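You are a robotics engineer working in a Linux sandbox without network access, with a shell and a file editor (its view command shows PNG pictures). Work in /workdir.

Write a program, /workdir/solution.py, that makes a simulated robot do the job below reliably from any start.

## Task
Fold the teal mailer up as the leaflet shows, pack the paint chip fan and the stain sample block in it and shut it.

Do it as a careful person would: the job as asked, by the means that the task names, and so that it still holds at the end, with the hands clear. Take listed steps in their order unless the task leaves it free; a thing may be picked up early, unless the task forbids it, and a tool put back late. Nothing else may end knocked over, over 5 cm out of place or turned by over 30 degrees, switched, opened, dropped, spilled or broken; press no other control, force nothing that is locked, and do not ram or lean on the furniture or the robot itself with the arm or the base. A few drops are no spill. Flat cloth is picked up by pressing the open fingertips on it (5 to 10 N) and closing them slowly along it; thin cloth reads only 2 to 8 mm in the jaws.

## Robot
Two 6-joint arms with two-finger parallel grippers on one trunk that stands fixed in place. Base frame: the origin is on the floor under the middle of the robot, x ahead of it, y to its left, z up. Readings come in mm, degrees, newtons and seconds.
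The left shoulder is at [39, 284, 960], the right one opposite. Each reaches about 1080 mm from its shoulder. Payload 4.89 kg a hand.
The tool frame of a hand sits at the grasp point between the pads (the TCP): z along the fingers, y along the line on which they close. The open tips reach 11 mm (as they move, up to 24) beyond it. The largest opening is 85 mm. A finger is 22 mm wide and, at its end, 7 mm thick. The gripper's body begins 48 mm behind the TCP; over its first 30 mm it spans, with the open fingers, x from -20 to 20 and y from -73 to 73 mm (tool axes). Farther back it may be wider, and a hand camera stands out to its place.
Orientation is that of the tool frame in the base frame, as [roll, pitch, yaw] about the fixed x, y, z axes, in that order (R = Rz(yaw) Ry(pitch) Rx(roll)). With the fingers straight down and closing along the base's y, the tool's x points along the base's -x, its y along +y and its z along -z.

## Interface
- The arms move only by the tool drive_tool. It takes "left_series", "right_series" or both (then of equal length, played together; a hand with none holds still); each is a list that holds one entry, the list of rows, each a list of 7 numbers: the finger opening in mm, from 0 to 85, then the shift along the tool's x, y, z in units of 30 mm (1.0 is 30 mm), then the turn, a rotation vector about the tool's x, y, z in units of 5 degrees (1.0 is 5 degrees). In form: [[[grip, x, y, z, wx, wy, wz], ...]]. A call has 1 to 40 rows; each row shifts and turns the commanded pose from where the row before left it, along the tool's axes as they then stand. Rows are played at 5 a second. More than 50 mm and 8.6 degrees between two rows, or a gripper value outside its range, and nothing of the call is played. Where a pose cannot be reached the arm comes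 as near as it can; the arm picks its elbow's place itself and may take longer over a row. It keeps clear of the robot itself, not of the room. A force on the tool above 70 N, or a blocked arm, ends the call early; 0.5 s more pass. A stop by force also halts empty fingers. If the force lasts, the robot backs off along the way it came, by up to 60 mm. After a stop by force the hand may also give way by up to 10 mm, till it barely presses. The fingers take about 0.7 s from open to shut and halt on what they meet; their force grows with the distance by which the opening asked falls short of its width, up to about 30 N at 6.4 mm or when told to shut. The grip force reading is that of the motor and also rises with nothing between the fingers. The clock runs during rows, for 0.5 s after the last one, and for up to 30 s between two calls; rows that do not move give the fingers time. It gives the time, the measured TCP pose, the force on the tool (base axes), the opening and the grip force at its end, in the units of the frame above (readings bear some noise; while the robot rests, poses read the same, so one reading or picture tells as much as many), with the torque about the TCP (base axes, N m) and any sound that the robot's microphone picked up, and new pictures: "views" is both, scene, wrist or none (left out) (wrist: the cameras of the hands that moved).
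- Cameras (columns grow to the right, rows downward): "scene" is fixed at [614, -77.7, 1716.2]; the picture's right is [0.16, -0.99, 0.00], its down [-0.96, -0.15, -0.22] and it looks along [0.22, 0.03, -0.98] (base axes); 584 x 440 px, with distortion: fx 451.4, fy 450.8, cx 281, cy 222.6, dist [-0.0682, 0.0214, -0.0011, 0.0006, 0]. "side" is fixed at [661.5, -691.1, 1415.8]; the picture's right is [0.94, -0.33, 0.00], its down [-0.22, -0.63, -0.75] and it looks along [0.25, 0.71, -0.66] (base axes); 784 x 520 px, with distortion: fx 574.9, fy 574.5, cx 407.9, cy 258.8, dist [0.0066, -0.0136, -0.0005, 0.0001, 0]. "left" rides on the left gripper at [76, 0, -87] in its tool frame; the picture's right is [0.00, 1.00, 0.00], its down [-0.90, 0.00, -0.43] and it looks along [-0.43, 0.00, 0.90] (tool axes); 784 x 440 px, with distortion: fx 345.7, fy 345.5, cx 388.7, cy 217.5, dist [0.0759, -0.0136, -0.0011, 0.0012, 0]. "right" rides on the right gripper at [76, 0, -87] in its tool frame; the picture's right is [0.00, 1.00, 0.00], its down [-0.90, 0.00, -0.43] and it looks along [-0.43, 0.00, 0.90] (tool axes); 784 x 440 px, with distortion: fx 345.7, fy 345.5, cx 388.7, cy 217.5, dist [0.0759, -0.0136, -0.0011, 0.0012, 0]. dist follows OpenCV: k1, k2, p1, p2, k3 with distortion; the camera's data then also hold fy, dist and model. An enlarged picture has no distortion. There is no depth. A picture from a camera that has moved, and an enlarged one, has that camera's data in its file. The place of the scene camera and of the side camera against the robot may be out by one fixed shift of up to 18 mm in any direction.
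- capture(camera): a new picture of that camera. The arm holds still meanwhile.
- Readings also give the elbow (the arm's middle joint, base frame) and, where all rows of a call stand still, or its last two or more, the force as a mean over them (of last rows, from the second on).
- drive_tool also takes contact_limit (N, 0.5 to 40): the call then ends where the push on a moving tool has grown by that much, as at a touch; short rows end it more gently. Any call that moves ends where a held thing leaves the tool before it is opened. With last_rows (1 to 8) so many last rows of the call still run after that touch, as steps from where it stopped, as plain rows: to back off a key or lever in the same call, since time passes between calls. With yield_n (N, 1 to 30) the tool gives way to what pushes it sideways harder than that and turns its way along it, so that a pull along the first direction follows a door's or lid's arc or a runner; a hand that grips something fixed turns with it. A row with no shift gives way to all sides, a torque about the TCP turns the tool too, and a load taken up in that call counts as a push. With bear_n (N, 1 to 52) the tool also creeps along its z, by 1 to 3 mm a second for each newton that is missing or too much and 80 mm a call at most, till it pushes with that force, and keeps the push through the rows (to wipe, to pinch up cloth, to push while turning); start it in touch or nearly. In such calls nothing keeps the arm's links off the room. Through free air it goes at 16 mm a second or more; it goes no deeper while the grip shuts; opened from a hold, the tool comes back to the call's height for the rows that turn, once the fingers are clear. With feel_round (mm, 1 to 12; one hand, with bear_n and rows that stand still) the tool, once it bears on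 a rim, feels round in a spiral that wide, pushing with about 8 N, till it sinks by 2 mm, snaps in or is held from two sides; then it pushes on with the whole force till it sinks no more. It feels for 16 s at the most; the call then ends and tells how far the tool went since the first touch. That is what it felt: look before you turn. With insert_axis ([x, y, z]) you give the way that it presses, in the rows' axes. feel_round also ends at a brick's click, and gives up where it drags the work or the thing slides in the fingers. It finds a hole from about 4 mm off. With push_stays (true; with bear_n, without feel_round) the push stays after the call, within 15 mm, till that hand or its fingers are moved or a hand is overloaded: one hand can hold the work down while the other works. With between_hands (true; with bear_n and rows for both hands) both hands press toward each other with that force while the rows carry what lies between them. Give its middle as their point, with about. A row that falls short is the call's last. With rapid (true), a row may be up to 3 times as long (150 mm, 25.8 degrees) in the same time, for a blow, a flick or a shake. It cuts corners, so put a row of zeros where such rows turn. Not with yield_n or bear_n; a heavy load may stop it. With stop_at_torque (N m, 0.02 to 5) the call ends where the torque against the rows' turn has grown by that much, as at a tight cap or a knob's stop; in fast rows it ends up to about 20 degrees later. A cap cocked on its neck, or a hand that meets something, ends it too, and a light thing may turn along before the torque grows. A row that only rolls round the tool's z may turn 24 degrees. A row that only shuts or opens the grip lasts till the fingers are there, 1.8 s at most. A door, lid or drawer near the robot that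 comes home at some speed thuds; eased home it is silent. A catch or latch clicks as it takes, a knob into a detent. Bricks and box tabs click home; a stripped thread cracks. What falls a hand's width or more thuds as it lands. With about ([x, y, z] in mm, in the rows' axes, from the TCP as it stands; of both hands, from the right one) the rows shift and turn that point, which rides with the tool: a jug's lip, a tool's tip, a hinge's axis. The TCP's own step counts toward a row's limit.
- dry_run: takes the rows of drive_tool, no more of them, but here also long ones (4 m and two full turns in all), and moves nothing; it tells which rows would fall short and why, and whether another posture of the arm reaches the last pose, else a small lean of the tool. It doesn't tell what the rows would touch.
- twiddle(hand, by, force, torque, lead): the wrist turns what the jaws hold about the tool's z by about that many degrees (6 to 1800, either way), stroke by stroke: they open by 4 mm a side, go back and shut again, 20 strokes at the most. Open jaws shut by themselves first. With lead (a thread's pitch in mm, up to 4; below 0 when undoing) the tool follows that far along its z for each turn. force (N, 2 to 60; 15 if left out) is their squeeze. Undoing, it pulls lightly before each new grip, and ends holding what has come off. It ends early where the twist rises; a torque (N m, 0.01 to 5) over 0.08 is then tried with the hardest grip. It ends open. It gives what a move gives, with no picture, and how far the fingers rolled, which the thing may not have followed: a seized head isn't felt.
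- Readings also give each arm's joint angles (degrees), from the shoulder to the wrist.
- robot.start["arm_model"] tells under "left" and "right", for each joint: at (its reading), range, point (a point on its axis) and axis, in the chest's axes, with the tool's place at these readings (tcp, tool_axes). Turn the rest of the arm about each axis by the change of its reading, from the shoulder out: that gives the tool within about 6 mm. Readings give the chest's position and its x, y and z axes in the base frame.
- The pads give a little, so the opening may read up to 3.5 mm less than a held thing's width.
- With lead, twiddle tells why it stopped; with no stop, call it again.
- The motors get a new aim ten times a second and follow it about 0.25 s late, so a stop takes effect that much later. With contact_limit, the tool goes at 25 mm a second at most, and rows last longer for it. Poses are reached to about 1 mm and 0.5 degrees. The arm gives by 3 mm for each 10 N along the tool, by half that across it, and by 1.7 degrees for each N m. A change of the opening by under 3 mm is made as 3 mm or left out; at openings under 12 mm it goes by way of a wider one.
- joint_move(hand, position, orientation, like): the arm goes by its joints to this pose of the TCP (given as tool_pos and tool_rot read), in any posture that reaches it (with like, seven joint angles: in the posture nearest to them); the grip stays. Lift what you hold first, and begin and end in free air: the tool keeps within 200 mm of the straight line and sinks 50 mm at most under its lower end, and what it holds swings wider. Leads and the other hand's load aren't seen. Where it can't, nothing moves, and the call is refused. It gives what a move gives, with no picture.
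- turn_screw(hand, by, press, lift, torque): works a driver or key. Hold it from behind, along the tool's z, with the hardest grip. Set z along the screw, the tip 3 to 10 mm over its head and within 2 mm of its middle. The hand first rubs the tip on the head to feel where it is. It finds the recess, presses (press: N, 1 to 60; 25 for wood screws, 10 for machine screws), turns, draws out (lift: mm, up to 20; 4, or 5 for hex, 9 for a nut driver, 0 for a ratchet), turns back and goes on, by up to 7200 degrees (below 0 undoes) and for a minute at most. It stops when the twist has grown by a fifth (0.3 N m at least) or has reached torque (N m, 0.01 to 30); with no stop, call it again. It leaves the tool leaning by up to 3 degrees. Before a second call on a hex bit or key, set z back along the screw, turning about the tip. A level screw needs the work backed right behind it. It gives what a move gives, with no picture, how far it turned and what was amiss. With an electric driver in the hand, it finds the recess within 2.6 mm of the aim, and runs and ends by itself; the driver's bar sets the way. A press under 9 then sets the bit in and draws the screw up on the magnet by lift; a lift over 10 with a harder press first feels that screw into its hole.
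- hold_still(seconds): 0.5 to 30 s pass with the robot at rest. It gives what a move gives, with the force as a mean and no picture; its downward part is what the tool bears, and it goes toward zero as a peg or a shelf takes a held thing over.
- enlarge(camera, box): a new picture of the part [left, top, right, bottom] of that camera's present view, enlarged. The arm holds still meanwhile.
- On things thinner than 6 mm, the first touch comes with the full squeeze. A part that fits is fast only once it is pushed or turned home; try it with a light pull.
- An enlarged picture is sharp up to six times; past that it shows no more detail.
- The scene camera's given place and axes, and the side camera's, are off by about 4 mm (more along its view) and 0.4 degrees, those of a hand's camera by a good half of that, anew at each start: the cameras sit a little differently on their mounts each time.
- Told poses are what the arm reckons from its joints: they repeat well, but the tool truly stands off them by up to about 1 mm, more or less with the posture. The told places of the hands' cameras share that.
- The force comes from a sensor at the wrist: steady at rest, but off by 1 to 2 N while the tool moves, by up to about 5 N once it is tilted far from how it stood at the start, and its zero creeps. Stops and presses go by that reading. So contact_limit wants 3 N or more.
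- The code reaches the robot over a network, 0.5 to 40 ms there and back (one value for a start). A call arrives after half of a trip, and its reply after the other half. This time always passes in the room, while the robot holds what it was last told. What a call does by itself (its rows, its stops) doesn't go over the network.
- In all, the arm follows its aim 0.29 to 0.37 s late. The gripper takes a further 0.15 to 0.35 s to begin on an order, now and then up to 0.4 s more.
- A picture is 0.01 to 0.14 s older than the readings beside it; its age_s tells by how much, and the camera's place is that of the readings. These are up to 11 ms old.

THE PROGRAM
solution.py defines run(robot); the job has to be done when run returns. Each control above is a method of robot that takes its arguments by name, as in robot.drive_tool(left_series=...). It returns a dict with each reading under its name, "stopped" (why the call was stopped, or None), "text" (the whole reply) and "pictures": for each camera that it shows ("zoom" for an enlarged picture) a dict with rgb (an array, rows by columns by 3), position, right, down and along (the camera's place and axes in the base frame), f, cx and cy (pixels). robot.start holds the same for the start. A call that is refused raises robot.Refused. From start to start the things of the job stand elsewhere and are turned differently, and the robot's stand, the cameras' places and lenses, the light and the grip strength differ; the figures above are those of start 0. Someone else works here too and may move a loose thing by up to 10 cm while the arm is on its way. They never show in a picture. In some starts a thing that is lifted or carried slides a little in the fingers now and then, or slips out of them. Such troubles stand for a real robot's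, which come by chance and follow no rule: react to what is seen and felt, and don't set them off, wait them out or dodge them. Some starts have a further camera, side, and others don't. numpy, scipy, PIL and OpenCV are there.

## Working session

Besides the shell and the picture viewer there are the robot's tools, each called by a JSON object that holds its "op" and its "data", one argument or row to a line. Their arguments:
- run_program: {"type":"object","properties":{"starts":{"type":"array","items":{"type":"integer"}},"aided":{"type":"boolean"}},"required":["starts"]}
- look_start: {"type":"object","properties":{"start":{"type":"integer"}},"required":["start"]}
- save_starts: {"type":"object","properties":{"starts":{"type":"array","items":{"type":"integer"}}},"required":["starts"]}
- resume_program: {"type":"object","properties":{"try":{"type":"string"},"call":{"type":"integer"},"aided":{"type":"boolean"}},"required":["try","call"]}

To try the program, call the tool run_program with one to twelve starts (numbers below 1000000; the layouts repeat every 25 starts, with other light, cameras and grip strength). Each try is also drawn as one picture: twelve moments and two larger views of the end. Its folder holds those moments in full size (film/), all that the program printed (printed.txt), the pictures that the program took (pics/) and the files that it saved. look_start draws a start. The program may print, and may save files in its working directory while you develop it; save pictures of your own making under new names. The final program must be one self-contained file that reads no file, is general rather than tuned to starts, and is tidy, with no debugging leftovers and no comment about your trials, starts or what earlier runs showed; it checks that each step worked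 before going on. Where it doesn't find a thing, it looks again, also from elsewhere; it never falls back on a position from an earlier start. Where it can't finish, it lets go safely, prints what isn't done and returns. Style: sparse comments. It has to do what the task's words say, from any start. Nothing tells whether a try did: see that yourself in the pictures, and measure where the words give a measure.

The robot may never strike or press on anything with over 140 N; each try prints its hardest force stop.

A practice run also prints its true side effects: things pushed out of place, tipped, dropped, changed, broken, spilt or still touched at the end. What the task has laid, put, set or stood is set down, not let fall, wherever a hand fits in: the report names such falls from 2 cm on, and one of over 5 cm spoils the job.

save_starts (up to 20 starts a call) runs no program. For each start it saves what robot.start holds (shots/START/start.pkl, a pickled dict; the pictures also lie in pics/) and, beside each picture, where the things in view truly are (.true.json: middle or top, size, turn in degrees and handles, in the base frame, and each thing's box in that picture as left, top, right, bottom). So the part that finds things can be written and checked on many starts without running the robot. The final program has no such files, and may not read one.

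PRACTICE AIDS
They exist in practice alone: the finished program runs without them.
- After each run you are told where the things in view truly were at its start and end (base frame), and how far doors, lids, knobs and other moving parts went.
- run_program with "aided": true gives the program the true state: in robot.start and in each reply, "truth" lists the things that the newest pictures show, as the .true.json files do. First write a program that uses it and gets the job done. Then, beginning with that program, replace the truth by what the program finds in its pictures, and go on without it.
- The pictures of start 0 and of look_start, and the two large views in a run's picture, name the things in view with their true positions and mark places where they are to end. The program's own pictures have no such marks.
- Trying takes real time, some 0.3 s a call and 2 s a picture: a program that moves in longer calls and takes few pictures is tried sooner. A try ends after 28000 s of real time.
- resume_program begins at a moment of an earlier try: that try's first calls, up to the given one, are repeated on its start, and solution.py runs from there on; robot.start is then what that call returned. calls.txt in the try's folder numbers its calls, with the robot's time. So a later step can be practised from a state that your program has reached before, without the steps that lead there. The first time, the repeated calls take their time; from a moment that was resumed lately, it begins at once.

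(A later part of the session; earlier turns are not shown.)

{"op": "run_program", "data": {
  "starts": [200,226,252,279,306,333]
}}

```text
start 200: the program ran to its end; ended at 789 s after 294 calls; force stops 0; side effects: none; picture: runs/067_start200/film.png
truly, at the start (base frame, mm): teal mailer middle [762.0, -62.0, 723.0], turned -126.0 degrees; paint chip fan middle [820.0, 295.0, 731.0], turned 5.0 degrees; teal mailer inside top [765.0, -64.0, 725.0], turned -126.0 degrees; stain sample block middle [888.0, -322.0, 731.0], turned -148.0 degrees; teal mailer left front ear middle [762.0, 77.0, 723.0], turned to -0.0 degrees (shut 90.0, open 0.0); teal mailer front wall middle [695.0, -14.0, 723.0], turned to 0.0 degrees (shut 90.0, open 0.0); teal mailer left inner wall middle [875.0, 95.0, 723.0], turned to -0.0 degrees (shut 90.0, open 0.0); teal mailer left wall top middle [855.0, 68.0, 723.0], turned to -0.0 degrees (shut 90.0, open 0.0); teal mailer left outer wall middle [835.0, 39.0, 723.0], turned to -0.0 degrees (shut 90.0, open 0.0); teal mailer right front ear middle [630.0, -106.0, 723.0], turned to -0.0 degrees (shut 90.0, open 0.0); teal mailer left back ear middle [894.0, -18.0, 723.0], turned to 0.0 degrees (shut 90.0, open 0.0)
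truly, at the end (base frame, mm): teal mailer middle [697.0, -1.0, 723.0], turned -92.0 degrees; paint chip fan middle [693.0, 0.0, 734.0], turned 87.0 degrees; teal mailer inside top [701.0, -1.0, 725.0], turned -92.0 degrees; stain sample block middle [692.0, 1.0, 751.0], turned -92.0 degrees; teal mailer left wall top middle [700.0, 90.0, 786.0], turned to 93.5 degrees (shut 90.0, open 0.0); teal mailer right wall top middle [693.0, -91.0, 786.0], turned to 93.2 degrees (shut 90.0, open 0.0); teal mailer left front ear middle [671.0, 91.0, 754.0], turned to 89.4 degrees (shut 90.0, open 0.0); teal mailer left outer wall middle [700.0, 93.0, 755.0], turned to 89.6 degrees (shut 90.0, open 0.0); teal mailer left lid wing middle [701.0, 82.0, 761.0], turned to 89.0 degrees (shut 90.0, open 0.0); teal mailer right front ear middle [664.0, -90.0, 754.0], turned to 89.4 degrees (shut 90.0, open 0.0); teal mailer left inner wall middle [700.0, 86.0, 755.0], turned to 85.9 degrees (shut 90.0, open 0.0); teal mailer right outer wall middle [693.0, -94.0, 755.0], turned to 89.6 degrees (shut 90.0, open 0.0); teal mailer right lid wing middle [695.0, -83.0, 761.0], turned to 89.0 degrees (shut 90.0, open 0.0); teal mailer right inner wall middle [693.0, -87.0, 755.0], turned to 86.2 degrees (shut 90.0, open 0.0); teal mailer left back ear middle [728.0, 88.0, 753.0], turned to 89.5 degrees (shut 90.0, open 0.0); teal mailer right back ear middle [721.0, -92.0, 753.0], turned to 89.5 degrees (shut 90.0, open 0.0)
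truly, parts that move: teal mailer left front ear turns from 90 (shut) to 0 (open) degrees: -0 at the start, -0 to 169.8 on the way, 89.4 at the end; teal mailer front wall turns from 90 (shut) to 0 (open) degrees: 0 at the start, 0 to 130.1 on the way, 89.3 at the end; teal mailer left inner wall turns from 90 (shut) to 0 (open) degrees: -0 at the start, -1.1 to 106.5 on the way, 85.9 at the end; teal mailer left wall top turns from 90 (shut) to 0 (open) degrees: -0 at the start, -1.2 to 99.5 on the way, 93.5 at the end; teal mailer left outer wall turns from 90 (shut) to 0 (open) degrees: -0 at the start, -0 to 90.4 on the way, 89.6 at the end; teal mailer right front ear turns from 90 (shut) to 0 (open) degrees: -0 at the start, -0 to 125.5 on the way, 89.4 at the end; teal mailer left back ear turns from 90 (shut) to 0 (open) degrees: 0 at the start, -11.6 to 168.6 on the way, 89.5 at the end; teal mailer right back ear turns from 90 (shut) to 0 (open) degrees: 0 at the start, -11.6 to 126.1 on the way, 89.5 at the end
Done: the mailer is folded, packed and shut.

start 226: the program ran to its end; ended at 790 s after 306 calls; force stops 0; side effects: none; picture: runs/067_start226/film.png
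truly, at the start (base frame, mm): teal mailer middle [735.0, 26.0, 723.0], turned -120.0 degrees; paint chip fan middle [960.0, 214.0, 731.0], turned 24.0 degrees; teal mailer inside top [738.0, 24.0, 725.0], turned -120.0 degrees; stain sample block middle [702.0, -297.0, 731.0], turned 110.0 degrees; teal mailer left front ear middle [719.0, 164.0, 723.0], turned to -0.0 degrees (shut 90.0, open 0.0); teal mailer left inner wall middle [830.0, 195.0, 723.0], turned to -0.0 degrees (shut 90.0, open 0.0); teal mailer left wall top middle [813.0, 165.0, 723.0], turned to -0.0 degrees (shut 90.0, open 0.0); teal mailer left outer wall middle [796.0, 135.0, 723.0], turned to -0.0 degrees (shut 90.0, open 0.0); teal mailer front wall middle [663.0, 67.0, 723.0], turned to 0.0 degrees (shut 90.0, open 0.0); teal mailer right inner wall middle [639.0, -143.0, 723.0], turned to -0.0 degrees (shut 90.0, open 0.0); teal mailer left back ear middle [861.0, 84.0, 723.0], turned to 0.0 degrees (shut 90.0, open 0.0); teal mailer right wall top middle [656.0, -113.0, 723.0], turned to -0.0 degrees (shut 90.0, open 0.0); teal mailer right outer wall middle [673.0, -83.0, 723.0], turned to -0.0 degrees (shut 90.0, open 0.0); teal mailer right front ear middle [608.0, -32.0, 723.0], turned to -0.0 degrees (shut 90.0, open 0.0); teal mailer right back ear middle [750.0, -112.0, 723.0], turned to 0.0 degrees (shut 90.0, open 0.0); teal mailer back wall middle [807.0, -15.0, 723.0], turned to -0.0 degrees (shut 90.0, open 0.0)
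truly, at the end (base frame, mm): teal mailer middle [701.0, -2.0, 723.0], turned -91.0 degrees; paint chip fan middle [696.0, 1.0, 734.0], turned 90.0 degrees; teal mailer inside top [705.0, -2.0, 725.0], turned -91.0 degrees; stain sample block middle [696.0, 1.0, 751.0], turned 89.0 degrees; teal mailer left wall top middle [702.0, 88.0, 786.0], turned to 93.3 degrees (shut 90.0, open 0.0); teal mailer right wall top middle [699.0, -92.0, 786.0], turned to 92.6 degrees (shut 90.0, open 0.0); teal mailer left front ear middle [673.0, 88.0, 754.0], turned to 89.4 degrees (shut 90.0, open 0.0); teal mailer left outer wall middle [702.0, 91.0, 755.0], turned to 89.6 degrees (shut 90.0, open 0.0); teal mailer right front ear middle [670.0, -92.0, 754.0], turned to 89.4 degrees (shut 90.0, open 0.0); teal mailer left lid wing middle [703.0, 80.0, 761.0], turned to 89.0 degrees (shut 90.0, open 0.0); teal mailer left inner wall middle [702.0, 84.0, 755.0], turned to 86.0 degrees (shut 90.0, open 0.0); teal mailer right outer wall middle [699.0, -96.0, 755.0], turned to 89.6 degrees (shut 90.0, open 0.0); teal mailer right lid wing middle [701.0, -85.0, 761.0], turned to 89.0 degrees (shut 90.0, open 0.0); teal mailer right inner wall middle [699.0, -89.0, 756.0], turned to 86.7 degrees (shut 90.0, open 0.0); teal mailer left back ear middle [730.0, 88.0, 753.0], turned to 89.5 degrees (shut 90.0, open 0.0); teal mailer right back ear middle [728.0, -93.0, 753.0], turned to 89.5 degrees (shut 90.0, open 0.0)
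truly, parts that move: teal mailer left front ear turns from 90 (shut) to 0 (open) degrees: -0 at the start, -0 to 169.7 on the way, 89.4 at the end; teal mailer left inner wall turns from 90 (shut) to 0 (open) degrees: -0 at the start, -0.7 to 110.6 on the way, 86 at the end; teal mailer left wall top turns from 90 (shut) to 0 (open) degrees: -0 at the start, -0.6 to 99.5 on the way, 93.3 at the end; teal mailer left outer wall turns from 90 (shut) to 0 (open) degrees: -0 at the start, -0 to 90.4 on the way, 89.6 at the end; teal mailer front wall turns from 90 (shut) to 0 (open) degrees: 0 at the start, 0 to 130 on the way, 89.2 at the end; teal mailer right inner wall turns from 90 (shut) to 0 (open) degrees: -0 at the start, -1.2 to 109.6 on the way, 86.7 at the end; teal mailer left back ear turns from 90 (shut) to 0 (open) degrees: 0 at the start, -10.2 to 169.9 on the way, 89.5 at the end; teal mailer right wall top turns from 90 (shut) to 0 (open) degrees: -0 at the start, -1.1 to 98.4 on the way, 92.6 at the end
Done: the mailer is folded, packed and shut.

start 252: the program ran to its end; ended at 767 s after 286 calls; force stops 0; side effects: none; picture: runs/067_start252/film.png
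truly, at the start (base frame, mm): teal mailer middle [771.0, 37.0, 723.0], turned -72.0 degrees; paint chip fan middle [674.0, 390.0, 731.0], turned 56.0 degrees; teal mailer inside top [775.0, 38.0, 725.0], turned -72.0 degrees; stain sample block middle [768.0, -239.0, 731.0], turned -39.0 degrees; teal mailer right front ear middle [728.0, -95.0, 723.0], turned to -0.0 degrees (shut 90.0, open 0.0); teal mailer left inner wall middle [711.0, 221.0, 723.0], turned to -0.0 degrees (shut 90.0, open 0.0); teal mailer left wall top middle [722.0, 189.0, 723.0], turned to -0.0 degrees (shut 90.0, open 0.0); teal mailer left outer wall middle [732.0, 156.0, 723.0], turned to -0.0 degrees (shut 90.0, open 0.0); teal mailer right inner wall middle [831.0, -148.0, 723.0], turned to -0.0 degrees (shut 90.0, open 0.0); teal mailer right wall top middle [820.0, -115.0, 723.0], turned to -0.0 degrees (shut 90.0, open 0.0); teal mailer left front ear middle [659.0, 119.0, 723.0], turned to -0.0 degrees (shut 90.0, open 0.0); teal mailer right outer wall middle [809.0, -82.0, 723.0], turned to -0.0 degrees (shut 90.0, open 0.0); teal mailer front wall middle [692.0, 11.0, 723.0], turned to 0.0 degrees (shut 90.0, open 0.0); teal mailer left back ear middle [814.0, 169.0, 723.0], turned to 0.0 degrees (shut 90.0, open 0.0); teal mailer left lid wing middle [895.0, 187.0, 723.0], turned to 0.0 degrees (shut 90.0, open 0.0); teal mailer right back ear middle [883.0, -45.0, 723.0], turned to 0.0 degrees (shut 90.0, open 0.0)
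truly, at the end (base frame, mm): teal mailer middle [667.0, 0.0, 723.0], turned -93.0 degrees; paint chip fan middle [663.0, 0.0, 734.0], turned 87.0 degrees; teal mailer inside top [671.0, 0.0, 725.0], turned -93.0 degrees; stain sample block middle [662.0, 2.0, 751.0], turned 87.0 degrees; teal mailer left wall top middle [671.0, 90.0, 786.0], turned to 93.3 degrees (shut 90.0, open 0.0); teal mailer right wall top middle [662.0, -90.0, 786.0], turned to 93.4 degrees (shut 90.0, open 0.0); teal mailer left front ear middle [642.0, 92.0, 754.0], turned to 89.4 degrees (shut 90.0, open 0.0); teal mailer right front ear middle [633.0, -88.0, 754.0], turned to 89.4 degrees (shut 90.0, open 0.0); teal mailer left outer wall middle [671.0, 93.0, 755.0], turned to 89.6 degrees (shut 90.0, open 0.0); teal mailer left lid wing middle [672.0, 82.0, 761.0], turned to 89.0 degrees (shut 90.0, open 0.0); teal mailer left inner wall middle [671.0, 86.0, 755.0], turned to 86.1 degrees (shut 90.0, open 0.0); teal mailer right outer wall middle [662.0, -93.0, 755.0], turned to 89.6 degrees (shut 90.0, open 0.0); teal mailer right lid wing middle [664.0, -82.0, 761.0], turned to 89.0 degrees (shut 90.0, open 0.0); teal mailer right inner wall middle [662.0, -86.0, 755.0], turned to 86.0 degrees (shut 90.0, open 0.0); teal mailer left back ear middle [699.0, 89.0, 753.0], turned to 89.5 degrees (shut 90.0, open 0.0); teal mailer lid middle [667.0, 0.0, 784.0], turned to 91.4 degrees (shut 90.0, open 0.0)
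truly, parts that move: teal mailer right front ear turns from 90 (shut) to 0 (open) degrees: -0 at the start, -0 to 128.7 on the way, 89.4 at the end; teal mailer left inner wall turns from 90 (shut) to 0 (open) degrees: -0 at the start, -0.9 to 107.3 on the way, 86.1 at the end; teal mailer left wall top turns from 90 (shut) to 0 (open) degrees: -0 at the start, -0.9 to 99.5 on the way, 93.3 at the end; teal mailer left outer wall turns from 90 (shut) to 0 (open) degrees: -0 at the start, -1.2 to 90.4 on the way, 89.6 at the end; teal mailer right inner wall turns from 90 (shut) to 0 (open) degrees: -0 at the start, -0 to 108 on the way, 86 at the end; teal mailer right wall top turns from 90 (shut) to 0 (open) degrees: -0 at the start, -0 to 99.1 on the way, 93.4 at the end; teal mailer left front ear turns from 90 (shut) to 0 (open) degrees: -0 at the start, -0 to 170.5 on the way, 89.4 at the end; teal mailer right outer wall turns from 90 (shut) to 0 (open) degrees: -0 at the start, -0 to 90.4 on the way, 89.6 at the end
Done: the mailer is folded, packed and shut.

start 279: the program ran to its end; ended at 711 s after 257 calls; force stops 0; side effects: none; picture: runs/067_start279/film.png
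truly, at the start (base frame, mm): teal mailer middle [711.0, -12.0, 723.0], turned -68.0 degrees; paint chip fan middle [829.0, 332.0, 731.0], turned -61.0 degrees; teal mailer inside top [715.0, -11.0, 725.0], turned -68.0 degrees; stain sample block middle [682.0, -302.0, 731.0], turned -166.0 degrees; teal mailer right front ear middle [677.0, -147.0, 723.0], turned to -0.0 degrees (shut 90.0, open 0.0); teal mailer front wall middle [635.0, -42.0, 723.0], turned to 0.0 degrees (shut 90.0, open 0.0); teal mailer right outer wall middle [758.0, -128.0, 723.0], turned to -0.0 degrees (shut 90.0, open 0.0); teal mailer right wall top middle [770.0, -161.0, 723.0], turned to -0.0 degrees (shut 90.0, open 0.0); teal mailer left inner wall middle [640.0, 168.0, 723.0], turned to -0.0 degrees (shut 90.0, open 0.0); teal mailer right inner wall middle [783.0, -192.0, 723.0], turned to -0.0 degrees (shut 90.0, open 0.0); teal mailer left wall top middle [653.0, 137.0, 723.0], turned to -0.0 degrees (shut 90.0, open 0.0); teal mailer left outer wall middle [665.0, 104.0, 723.0], turned to -0.0 degrees (shut 90.0, open 0.0); teal mailer right back ear middle [829.0, -87.0, 723.0], turned to 0.0 degrees (shut 90.0, open 0.0); teal mailer left front ear middle [594.0, 63.0, 723.0], turned to -0.0 degrees (shut 90.0, open 0.0); teal mailer left back ear middle [746.0, 123.0, 723.0], turned to 0.0 degrees (shut 90.0, open 0.0); teal mailer back wall middle [789.0, 19.0, 723.0], turned to -0.0 degrees (shut 90.0, open 0.0)
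truly, at the end (base frame, mm): teal mailer middle [666.0, 0.0, 723.0], turned -93.0 degrees; paint chip fan middle [663.0, 2.0, 734.0], turned -93.0 degrees; teal mailer inside top [670.0, 0.0, 725.0], turned -93.0 degrees; stain sample block middle [662.0, -1.0, 751.0], turned -92.0 degrees; teal mailer left wall top middle [671.0, 90.0, 786.0], turned to 93.5 degrees (shut 90.0, open 0.0); teal mailer right wall top middle [662.0, -90.0, 786.0], turned to 93.0 degrees (shut 90.0, open 0.0); teal mailer left front ear middle [642.0, 91.0, 754.0], turned to 89.4 degrees (shut 90.0, open 0.0); teal mailer right front ear middle [633.0, -89.0, 754.0], turned to 89.4 degrees (shut 90.0, open 0.0); teal mailer left outer wall middle [671.0, 93.0, 755.0], turned to 89.6 degrees (shut 90.0, open 0.0); teal mailer left lid wing middle [672.0, 82.0, 761.0], turned to 89.0 degrees (shut 90.0, open 0.0); teal mailer left inner wall middle [671.0, 86.0, 755.0], turned to 85.9 degrees (shut 90.0, open 0.0); teal mailer right outer wall middle [662.0, -93.0, 755.0], turned to 89.6 degrees (shut 90.0, open 0.0); teal mailer right lid wing middle [664.0, -82.0, 761.0], turned to 89.0 degrees (shut 90.0, open 0.0); teal mailer right inner wall middle [662.0, -86.0, 755.0], turned to 86.3 degrees (shut 90.0, open 0.0); teal mailer left back ear middle [699.0, 89.0, 753.0], turned to 89.5 degrees (shut 90.0, open 0.0); teal mailer right back ear middle [690.0, -91.0, 753.0], turned to 89.5 degrees (shut 90.0, open 0.0)
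truly, parts that move: teal mailer right front ear turns from 90 (shut) to 0 (open) degrees: -0 at the start, -0 to 127.1 on the way, 89.4 at the end; teal mailer front wall turns from 90 (shut) to 0 (open) degrees: 0 at the start, 0 to 130.8 on the way, 89.3 at the end; teal mailer right outer wall turns from 90 (shut) to 0 (open) degrees: -0 at the start, -0 to 90.4 on the way, 89.6 at the end; teal mailer right wall top turns from 90 (shut) to 0 (open) degrees: -0 at the start, -0.9 to 99.1 on the way, 93 at the end; teal mailer left inner wall turns from 90 (shut) to 0 (open) degrees: -0 at the start, -0.7 to 105 on the way, 85.9 at the end; teal mailer right inner wall turns from 90 (shut) to 0 (open) degrees: -0 at the start, -0.9 to 106.4 on the way, 86.3 at the end; teal mailer left wall top turns from 90 (shut) to 0 (open) degrees: -0 at the start, -0.8 to 99.3 on the way, 93.5 at the end; teal mailer left outer wall turns from 90 (shut) to 0 (open) degrees: -0 at the start, -1 to 90.4 on the way, 89.6 at the end
Done: the mailer is folded, packed and shut.

start 306: the program ran to its end; ended at 736 s after 280 calls; force stops 0; side effects: none; picture: runs/067_start306/film.png
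truly, at the start (base frame, mm): teal mailer middle [861.0, 42.0, 723.0], turned 114.0 degrees; paint chip fan middle [776.0, 315.0, 731.0], turned 32.0 degrees; teal mailer inside top [858.0, 41.0, 725.0], turned 114.0 degrees; stain sample block middle [753.0, -357.0, 731.0], turned 164.0 degrees; teal mailer left lid wing middle [755.0, -121.0, 723.0], turned to 0.0 degrees (shut 90.0, open 0.0); teal mailer left back ear middle [833.0, -94.0, 723.0], turned to 0.0 degrees (shut 90.0, open 0.0); teal mailer tuck flap middle [641.0, -57.0, 723.0], turned to -0.0 degrees (shut 90.0, open 0.0); teal mailer lid middle [712.0, -25.0, 723.0], turned to -0.0 degrees (shut 90.0, open 0.0); teal mailer left inner wall middle [941.0, -134.0, 723.0], turned to -0.0 degrees (shut 90.0, open 0.0); teal mailer left wall top middle [927.0, -103.0, 723.0], turned to -0.0 degrees (shut 90.0, open 0.0); teal mailer left outer wall middle [913.0, -72.0, 723.0], turned to -0.0 degrees (shut 90.0, open 0.0); teal mailer back wall middle [786.0, 8.0, 723.0], turned to -0.0 degrees (shut 90.0, open 0.0); teal mailer right lid wing middle [668.0, 70.0, 723.0], turned to 0.0 degrees (shut 90.0, open 0.0); teal mailer right inner wall middle [782.0, 219.0, 723.0], turned to -0.0 degrees (shut 90.0, open 0.0); teal mailer right back ear middle [741.0, 111.0, 723.0], turned to 0.0 degrees (shut 90.0, open 0.0); teal mailer right wall top middle [796.0, 188.0, 723.0], turned to -0.0 degrees (shut 90.0, open 0.0)
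truly, at the end (base frame, mm): teal mailer middle [701.0, 0.0, 723.0], turned -92.0 degrees; paint chip fan middle [697.0, 0.0, 734.0], turned 88.0 degrees; teal mailer inside top [705.0, -1.0, 725.0], turned -92.0 degrees; stain sample block middle [697.0, -4.0, 751.0], turned 88.0 degrees; teal mailer left wall top middle [704.0, 90.0, 786.0], turned to 93.2 degrees (shut 90.0, open 0.0); teal mailer right wall top middle [698.0, -91.0, 786.0], turned to 93.0 degrees (shut 90.0, open 0.0); teal mailer left front ear middle [675.0, 91.0, 754.0], turned to 89.4 degrees (shut 90.0, open 0.0); teal mailer left outer wall middle [704.0, 93.0, 755.0], turned to 89.6 degrees (shut 90.0, open 0.0); teal mailer left lid wing middle [706.0, 82.0, 761.0], turned to 89.0 degrees (shut 90.0, open 0.0); teal mailer right front ear middle [668.0, -89.0, 754.0], turned to 89.4 degrees (shut 90.0, open 0.0); teal mailer left inner wall middle [704.0, 86.0, 755.0], turned to 86.1 degrees (shut 90.0, open 0.0); teal mailer right outer wall middle [698.0, -94.0, 755.0], turned to 89.6 degrees (shut 90.0, open 0.0); teal mailer right lid wing middle [700.0, -83.0, 761.0], turned to 89.0 degrees (shut 90.0, open 0.0); teal mailer right inner wall middle [698.0, -87.0, 756.0], turned to 86.4 degrees (shut 90.0, open 0.0); teal mailer left back ear middle [733.0, 89.0, 753.0], turned to 89.5 degrees (shut 90.0, open 0.0); teal mailer right back ear middle [726.0, -92.0, 753.0], turned to 89.5 degrees (shut 90.0, open 0.0)
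truly, parts that move: teal mailer left lid wing turns from 90 (shut) to 0 (open) degrees: 0 at the start, 0 to 172 on the way, 89 at the end; teal mailer left back ear turns from 90 (shut) to 0 (open) degrees: 0 at the start, -11.2 to 172 on the way, 89.5 at the end; teal mailer tuck flap turns from 90 (shut) to 0 (open) degrees: -0 at the start, -0 to 113.3 on the way, 88.1 at the end; teal mailer lid turns from 90 (shut) to 0 (open) degrees: -0 at the start, -45.9 to 91.5 on the way, 91.5 at the end; teal mailer left inner wall turns from 90 (shut) to 0 (open) degrees: -0 at the start, -1.3 to 104.8 on the way, 86.1 at the end; teal mailer left wall top turns from 90 (shut) to 0 (open) degrees: -0 at the start, -1.2 to 99.5 on the way, 93.2 at the end; teal mailer left outer wall turns from 90 (shut) to 0 (open) degrees: -0 at the start, -0 to 90.4 on the way, 89.6 at the end; teal mailer back wall turns from 90 (shut) to 0 (open) degrees: -0 at the start, -0 to 141.2 on the way, 91.1 at the end
Done: the mailer is folded, packed and shut.

start 333: the program ran to its end; ended at 726 s after 277 calls; force stops 0; side effects: none; picture: runs/067_start333/film.png
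truly, at the start (base frame, mm): teal mailer middle [770.0, 24.0, 723.0], turned -60.0 degrees; paint chip fan middle [751.0, 345.0, 731.0], turned -124.0 degrees; teal mailer inside top [773.0, 26.0, 725.0], turned -60.0 degrees; stain sample block middle [658.0, -323.0, 731.0], turned -83.0 degrees; teal mailer right front ear middle [757.0, -114.0, 723.0], turned to -0.0 degrees (shut 90.0, open 0.0); teal mailer left inner wall middle [672.0, 192.0, 723.0], turned to -0.0 degrees (shut 90.0, open 0.0); teal mailer left wall top middle [689.0, 162.0, 723.0], turned to -0.0 degrees (shut 90.0, open 0.0); teal mailer left outer wall middle [707.0, 132.0, 723.0], turned to -0.0 degrees (shut 90.0, open 0.0); teal mailer front wall middle [699.0, -17.0, 723.0], turned to 0.0 degrees (shut 90.0, open 0.0); teal mailer left back ear middle [783.0, 163.0, 723.0], turned to 0.0 degrees (shut 90.0, open 0.0); teal mailer left front ear middle [643.0, 80.0, 723.0], turned to -0.0 degrees (shut 90.0, open 0.0); teal mailer right inner wall middle [868.0, -143.0, 723.0], turned to -0.0 degrees (shut 90.0, open 0.0); teal mailer right wall top middle [851.0, -114.0, 723.0], turned to -0.0 degrees (shut 90.0, open 0.0); teal mailer right outer wall middle [833.0, -83.0, 723.0], turned to -0.0 degrees (shut 90.0, open 0.0); teal mailer left lid wing middle [859.0, 198.0, 723.0], turned to 0.0 degrees (shut 90.0, open 0.0)
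truly, at the end (base frame, mm): teal mailer middle [668.0, -1.0, 723.0], turned -92.0 degrees; paint chip fan middle [663.0, -1.0, 734.0], turned 88.0 degrees; teal mailer inside top [672.0, -1.0, 725.0], turned -92.0 degrees; stain sample block middle [663.0, 1.0, 751.0], turned -92.0 degrees; teal mailer left wall top middle [671.0, 90.0, 786.0], turned to 93.4 degrees (shut 90.0, open 0.0); teal mailer right wall top middle [665.0, -91.0, 786.0], turned to 91.8 degrees (shut 90.0, open 0.0); teal mailer left front ear middle [641.0, 90.0, 754.0], turned to 89.4 degrees (shut 90.0, open 0.0); teal mailer left outer wall middle [671.0, 93.0, 755.0], turned to 89.6 degrees (shut 90.0, open 0.0); teal mailer left lid wing middle [672.0, 82.0, 761.0], turned to 89.0 degrees (shut 90.0, open 0.0); teal mailer right front ear middle [636.0, -90.0, 754.0], turned to 89.4 degrees (shut 90.0, open 0.0); teal mailer left inner wall middle [670.0, 86.0, 755.0], turned to 86.0 degrees (shut 90.0, open 0.0); teal mailer right outer wall middle [665.0, -94.0, 755.0], turned to 89.6 degrees (shut 90.0, open 0.0); teal mailer right lid wing middle [667.0, -83.0, 761.0], turned to 89.0 degrees (shut 90.0, open 0.0); teal mailer right inner wall middle [665.0, -87.0, 756.0], turned to 87.5 degrees (shut 90.0, open 0.0); teal mailer left back ear middle [699.0, 89.0, 753.0], turned to 89.5 degrees (shut 90.0, open 0.0); teal mailer right back ear middle [693.0, -91.0, 753.0], turned to 89.5 degrees (shut 90.0, open 0.0)
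truly, parts that move: teal mailer right front ear turns from 90 (shut) to 0 (open) degrees: -0 at the start, -0 to 126.4 on the way, 89.4 at the end; teal mailer left inner wall turns from 90 (shut) to 0 (open) degrees: -0 at the start, -0.7 to 104.2 on the way, 86 at the end; teal mailer left wall top turns from 90 (shut) to 0 (open) degrees: -0 at the start, -0.6 to 99.5 on the way, 93.4 at the end; teal mailer left outer wall turns from 90 (shut) to 0 (open) degrees: -0 at the start, -1.1 to 90.4 on the way, 89.6 at the end; teal mailer front wall turns from 90 (shut) to 0 (open) degrees: 0 at the start, 0 to 127.7 on the way, 89.3 at the end; teal mailer left back ear turns from 90 (shut) to 0 (open) degrees: 0 at the start, -10.2 to 169 on the way, 89.5 at the end; teal mailer left front ear turns from 90 (shut) to 0 (open) degrees: -0 at the start, -0 to 170.7 on the way, 89.4 at the end; teal mailer right inner wall turns from 90 (shut) to 0 (open) degrees: -0 at the start, -1.2 to 105.4 on the way, 87.5 at the end
Done: the mailer is folded, packed and shut.
```

```bash
cd /workdir
cat > dev/endsheet.py <<'E'
import sys,glob
from PIL import Image,ImageDraw
runs=sys.argv[1:]; W=320
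sheet=Image.new('RGB',(W*min(len(runs),4),200*((len(runs)+3)//4)))
for i,r in enumerate(runs):
    im=Image.open(f'/workdir/runs/{r}/film.png').convert('RGB').crop((760,620,1200,895)).resize((W,200)); ImageDraw.Draw(im).text((4,4),r,fill='red'); sheet.paste(im,(W*(i%4),200*(i//4)))
sheet.save('/workdir/dev/v.png')
E
python3 dev/endsheet.py $(ls runs | grep ^067_); head -3 runs/067_start226/calls.txt | cut -c1-200; for r in $(ls runs | grep ^067_); do echo $r $(grep -c capture runs/$r/calls.txt) $(grep -ciE "thud|left the tool" runs/$r/calls.txt); done
```

```text
1 0.1 s capture
2 5.1 s drive_tool
3 5.1 s capture
067_start200 64 0
067_start226 62 0
067_start252 53 0
067_start279 47 0
067_start306 58 0
067_start333 53 0
```

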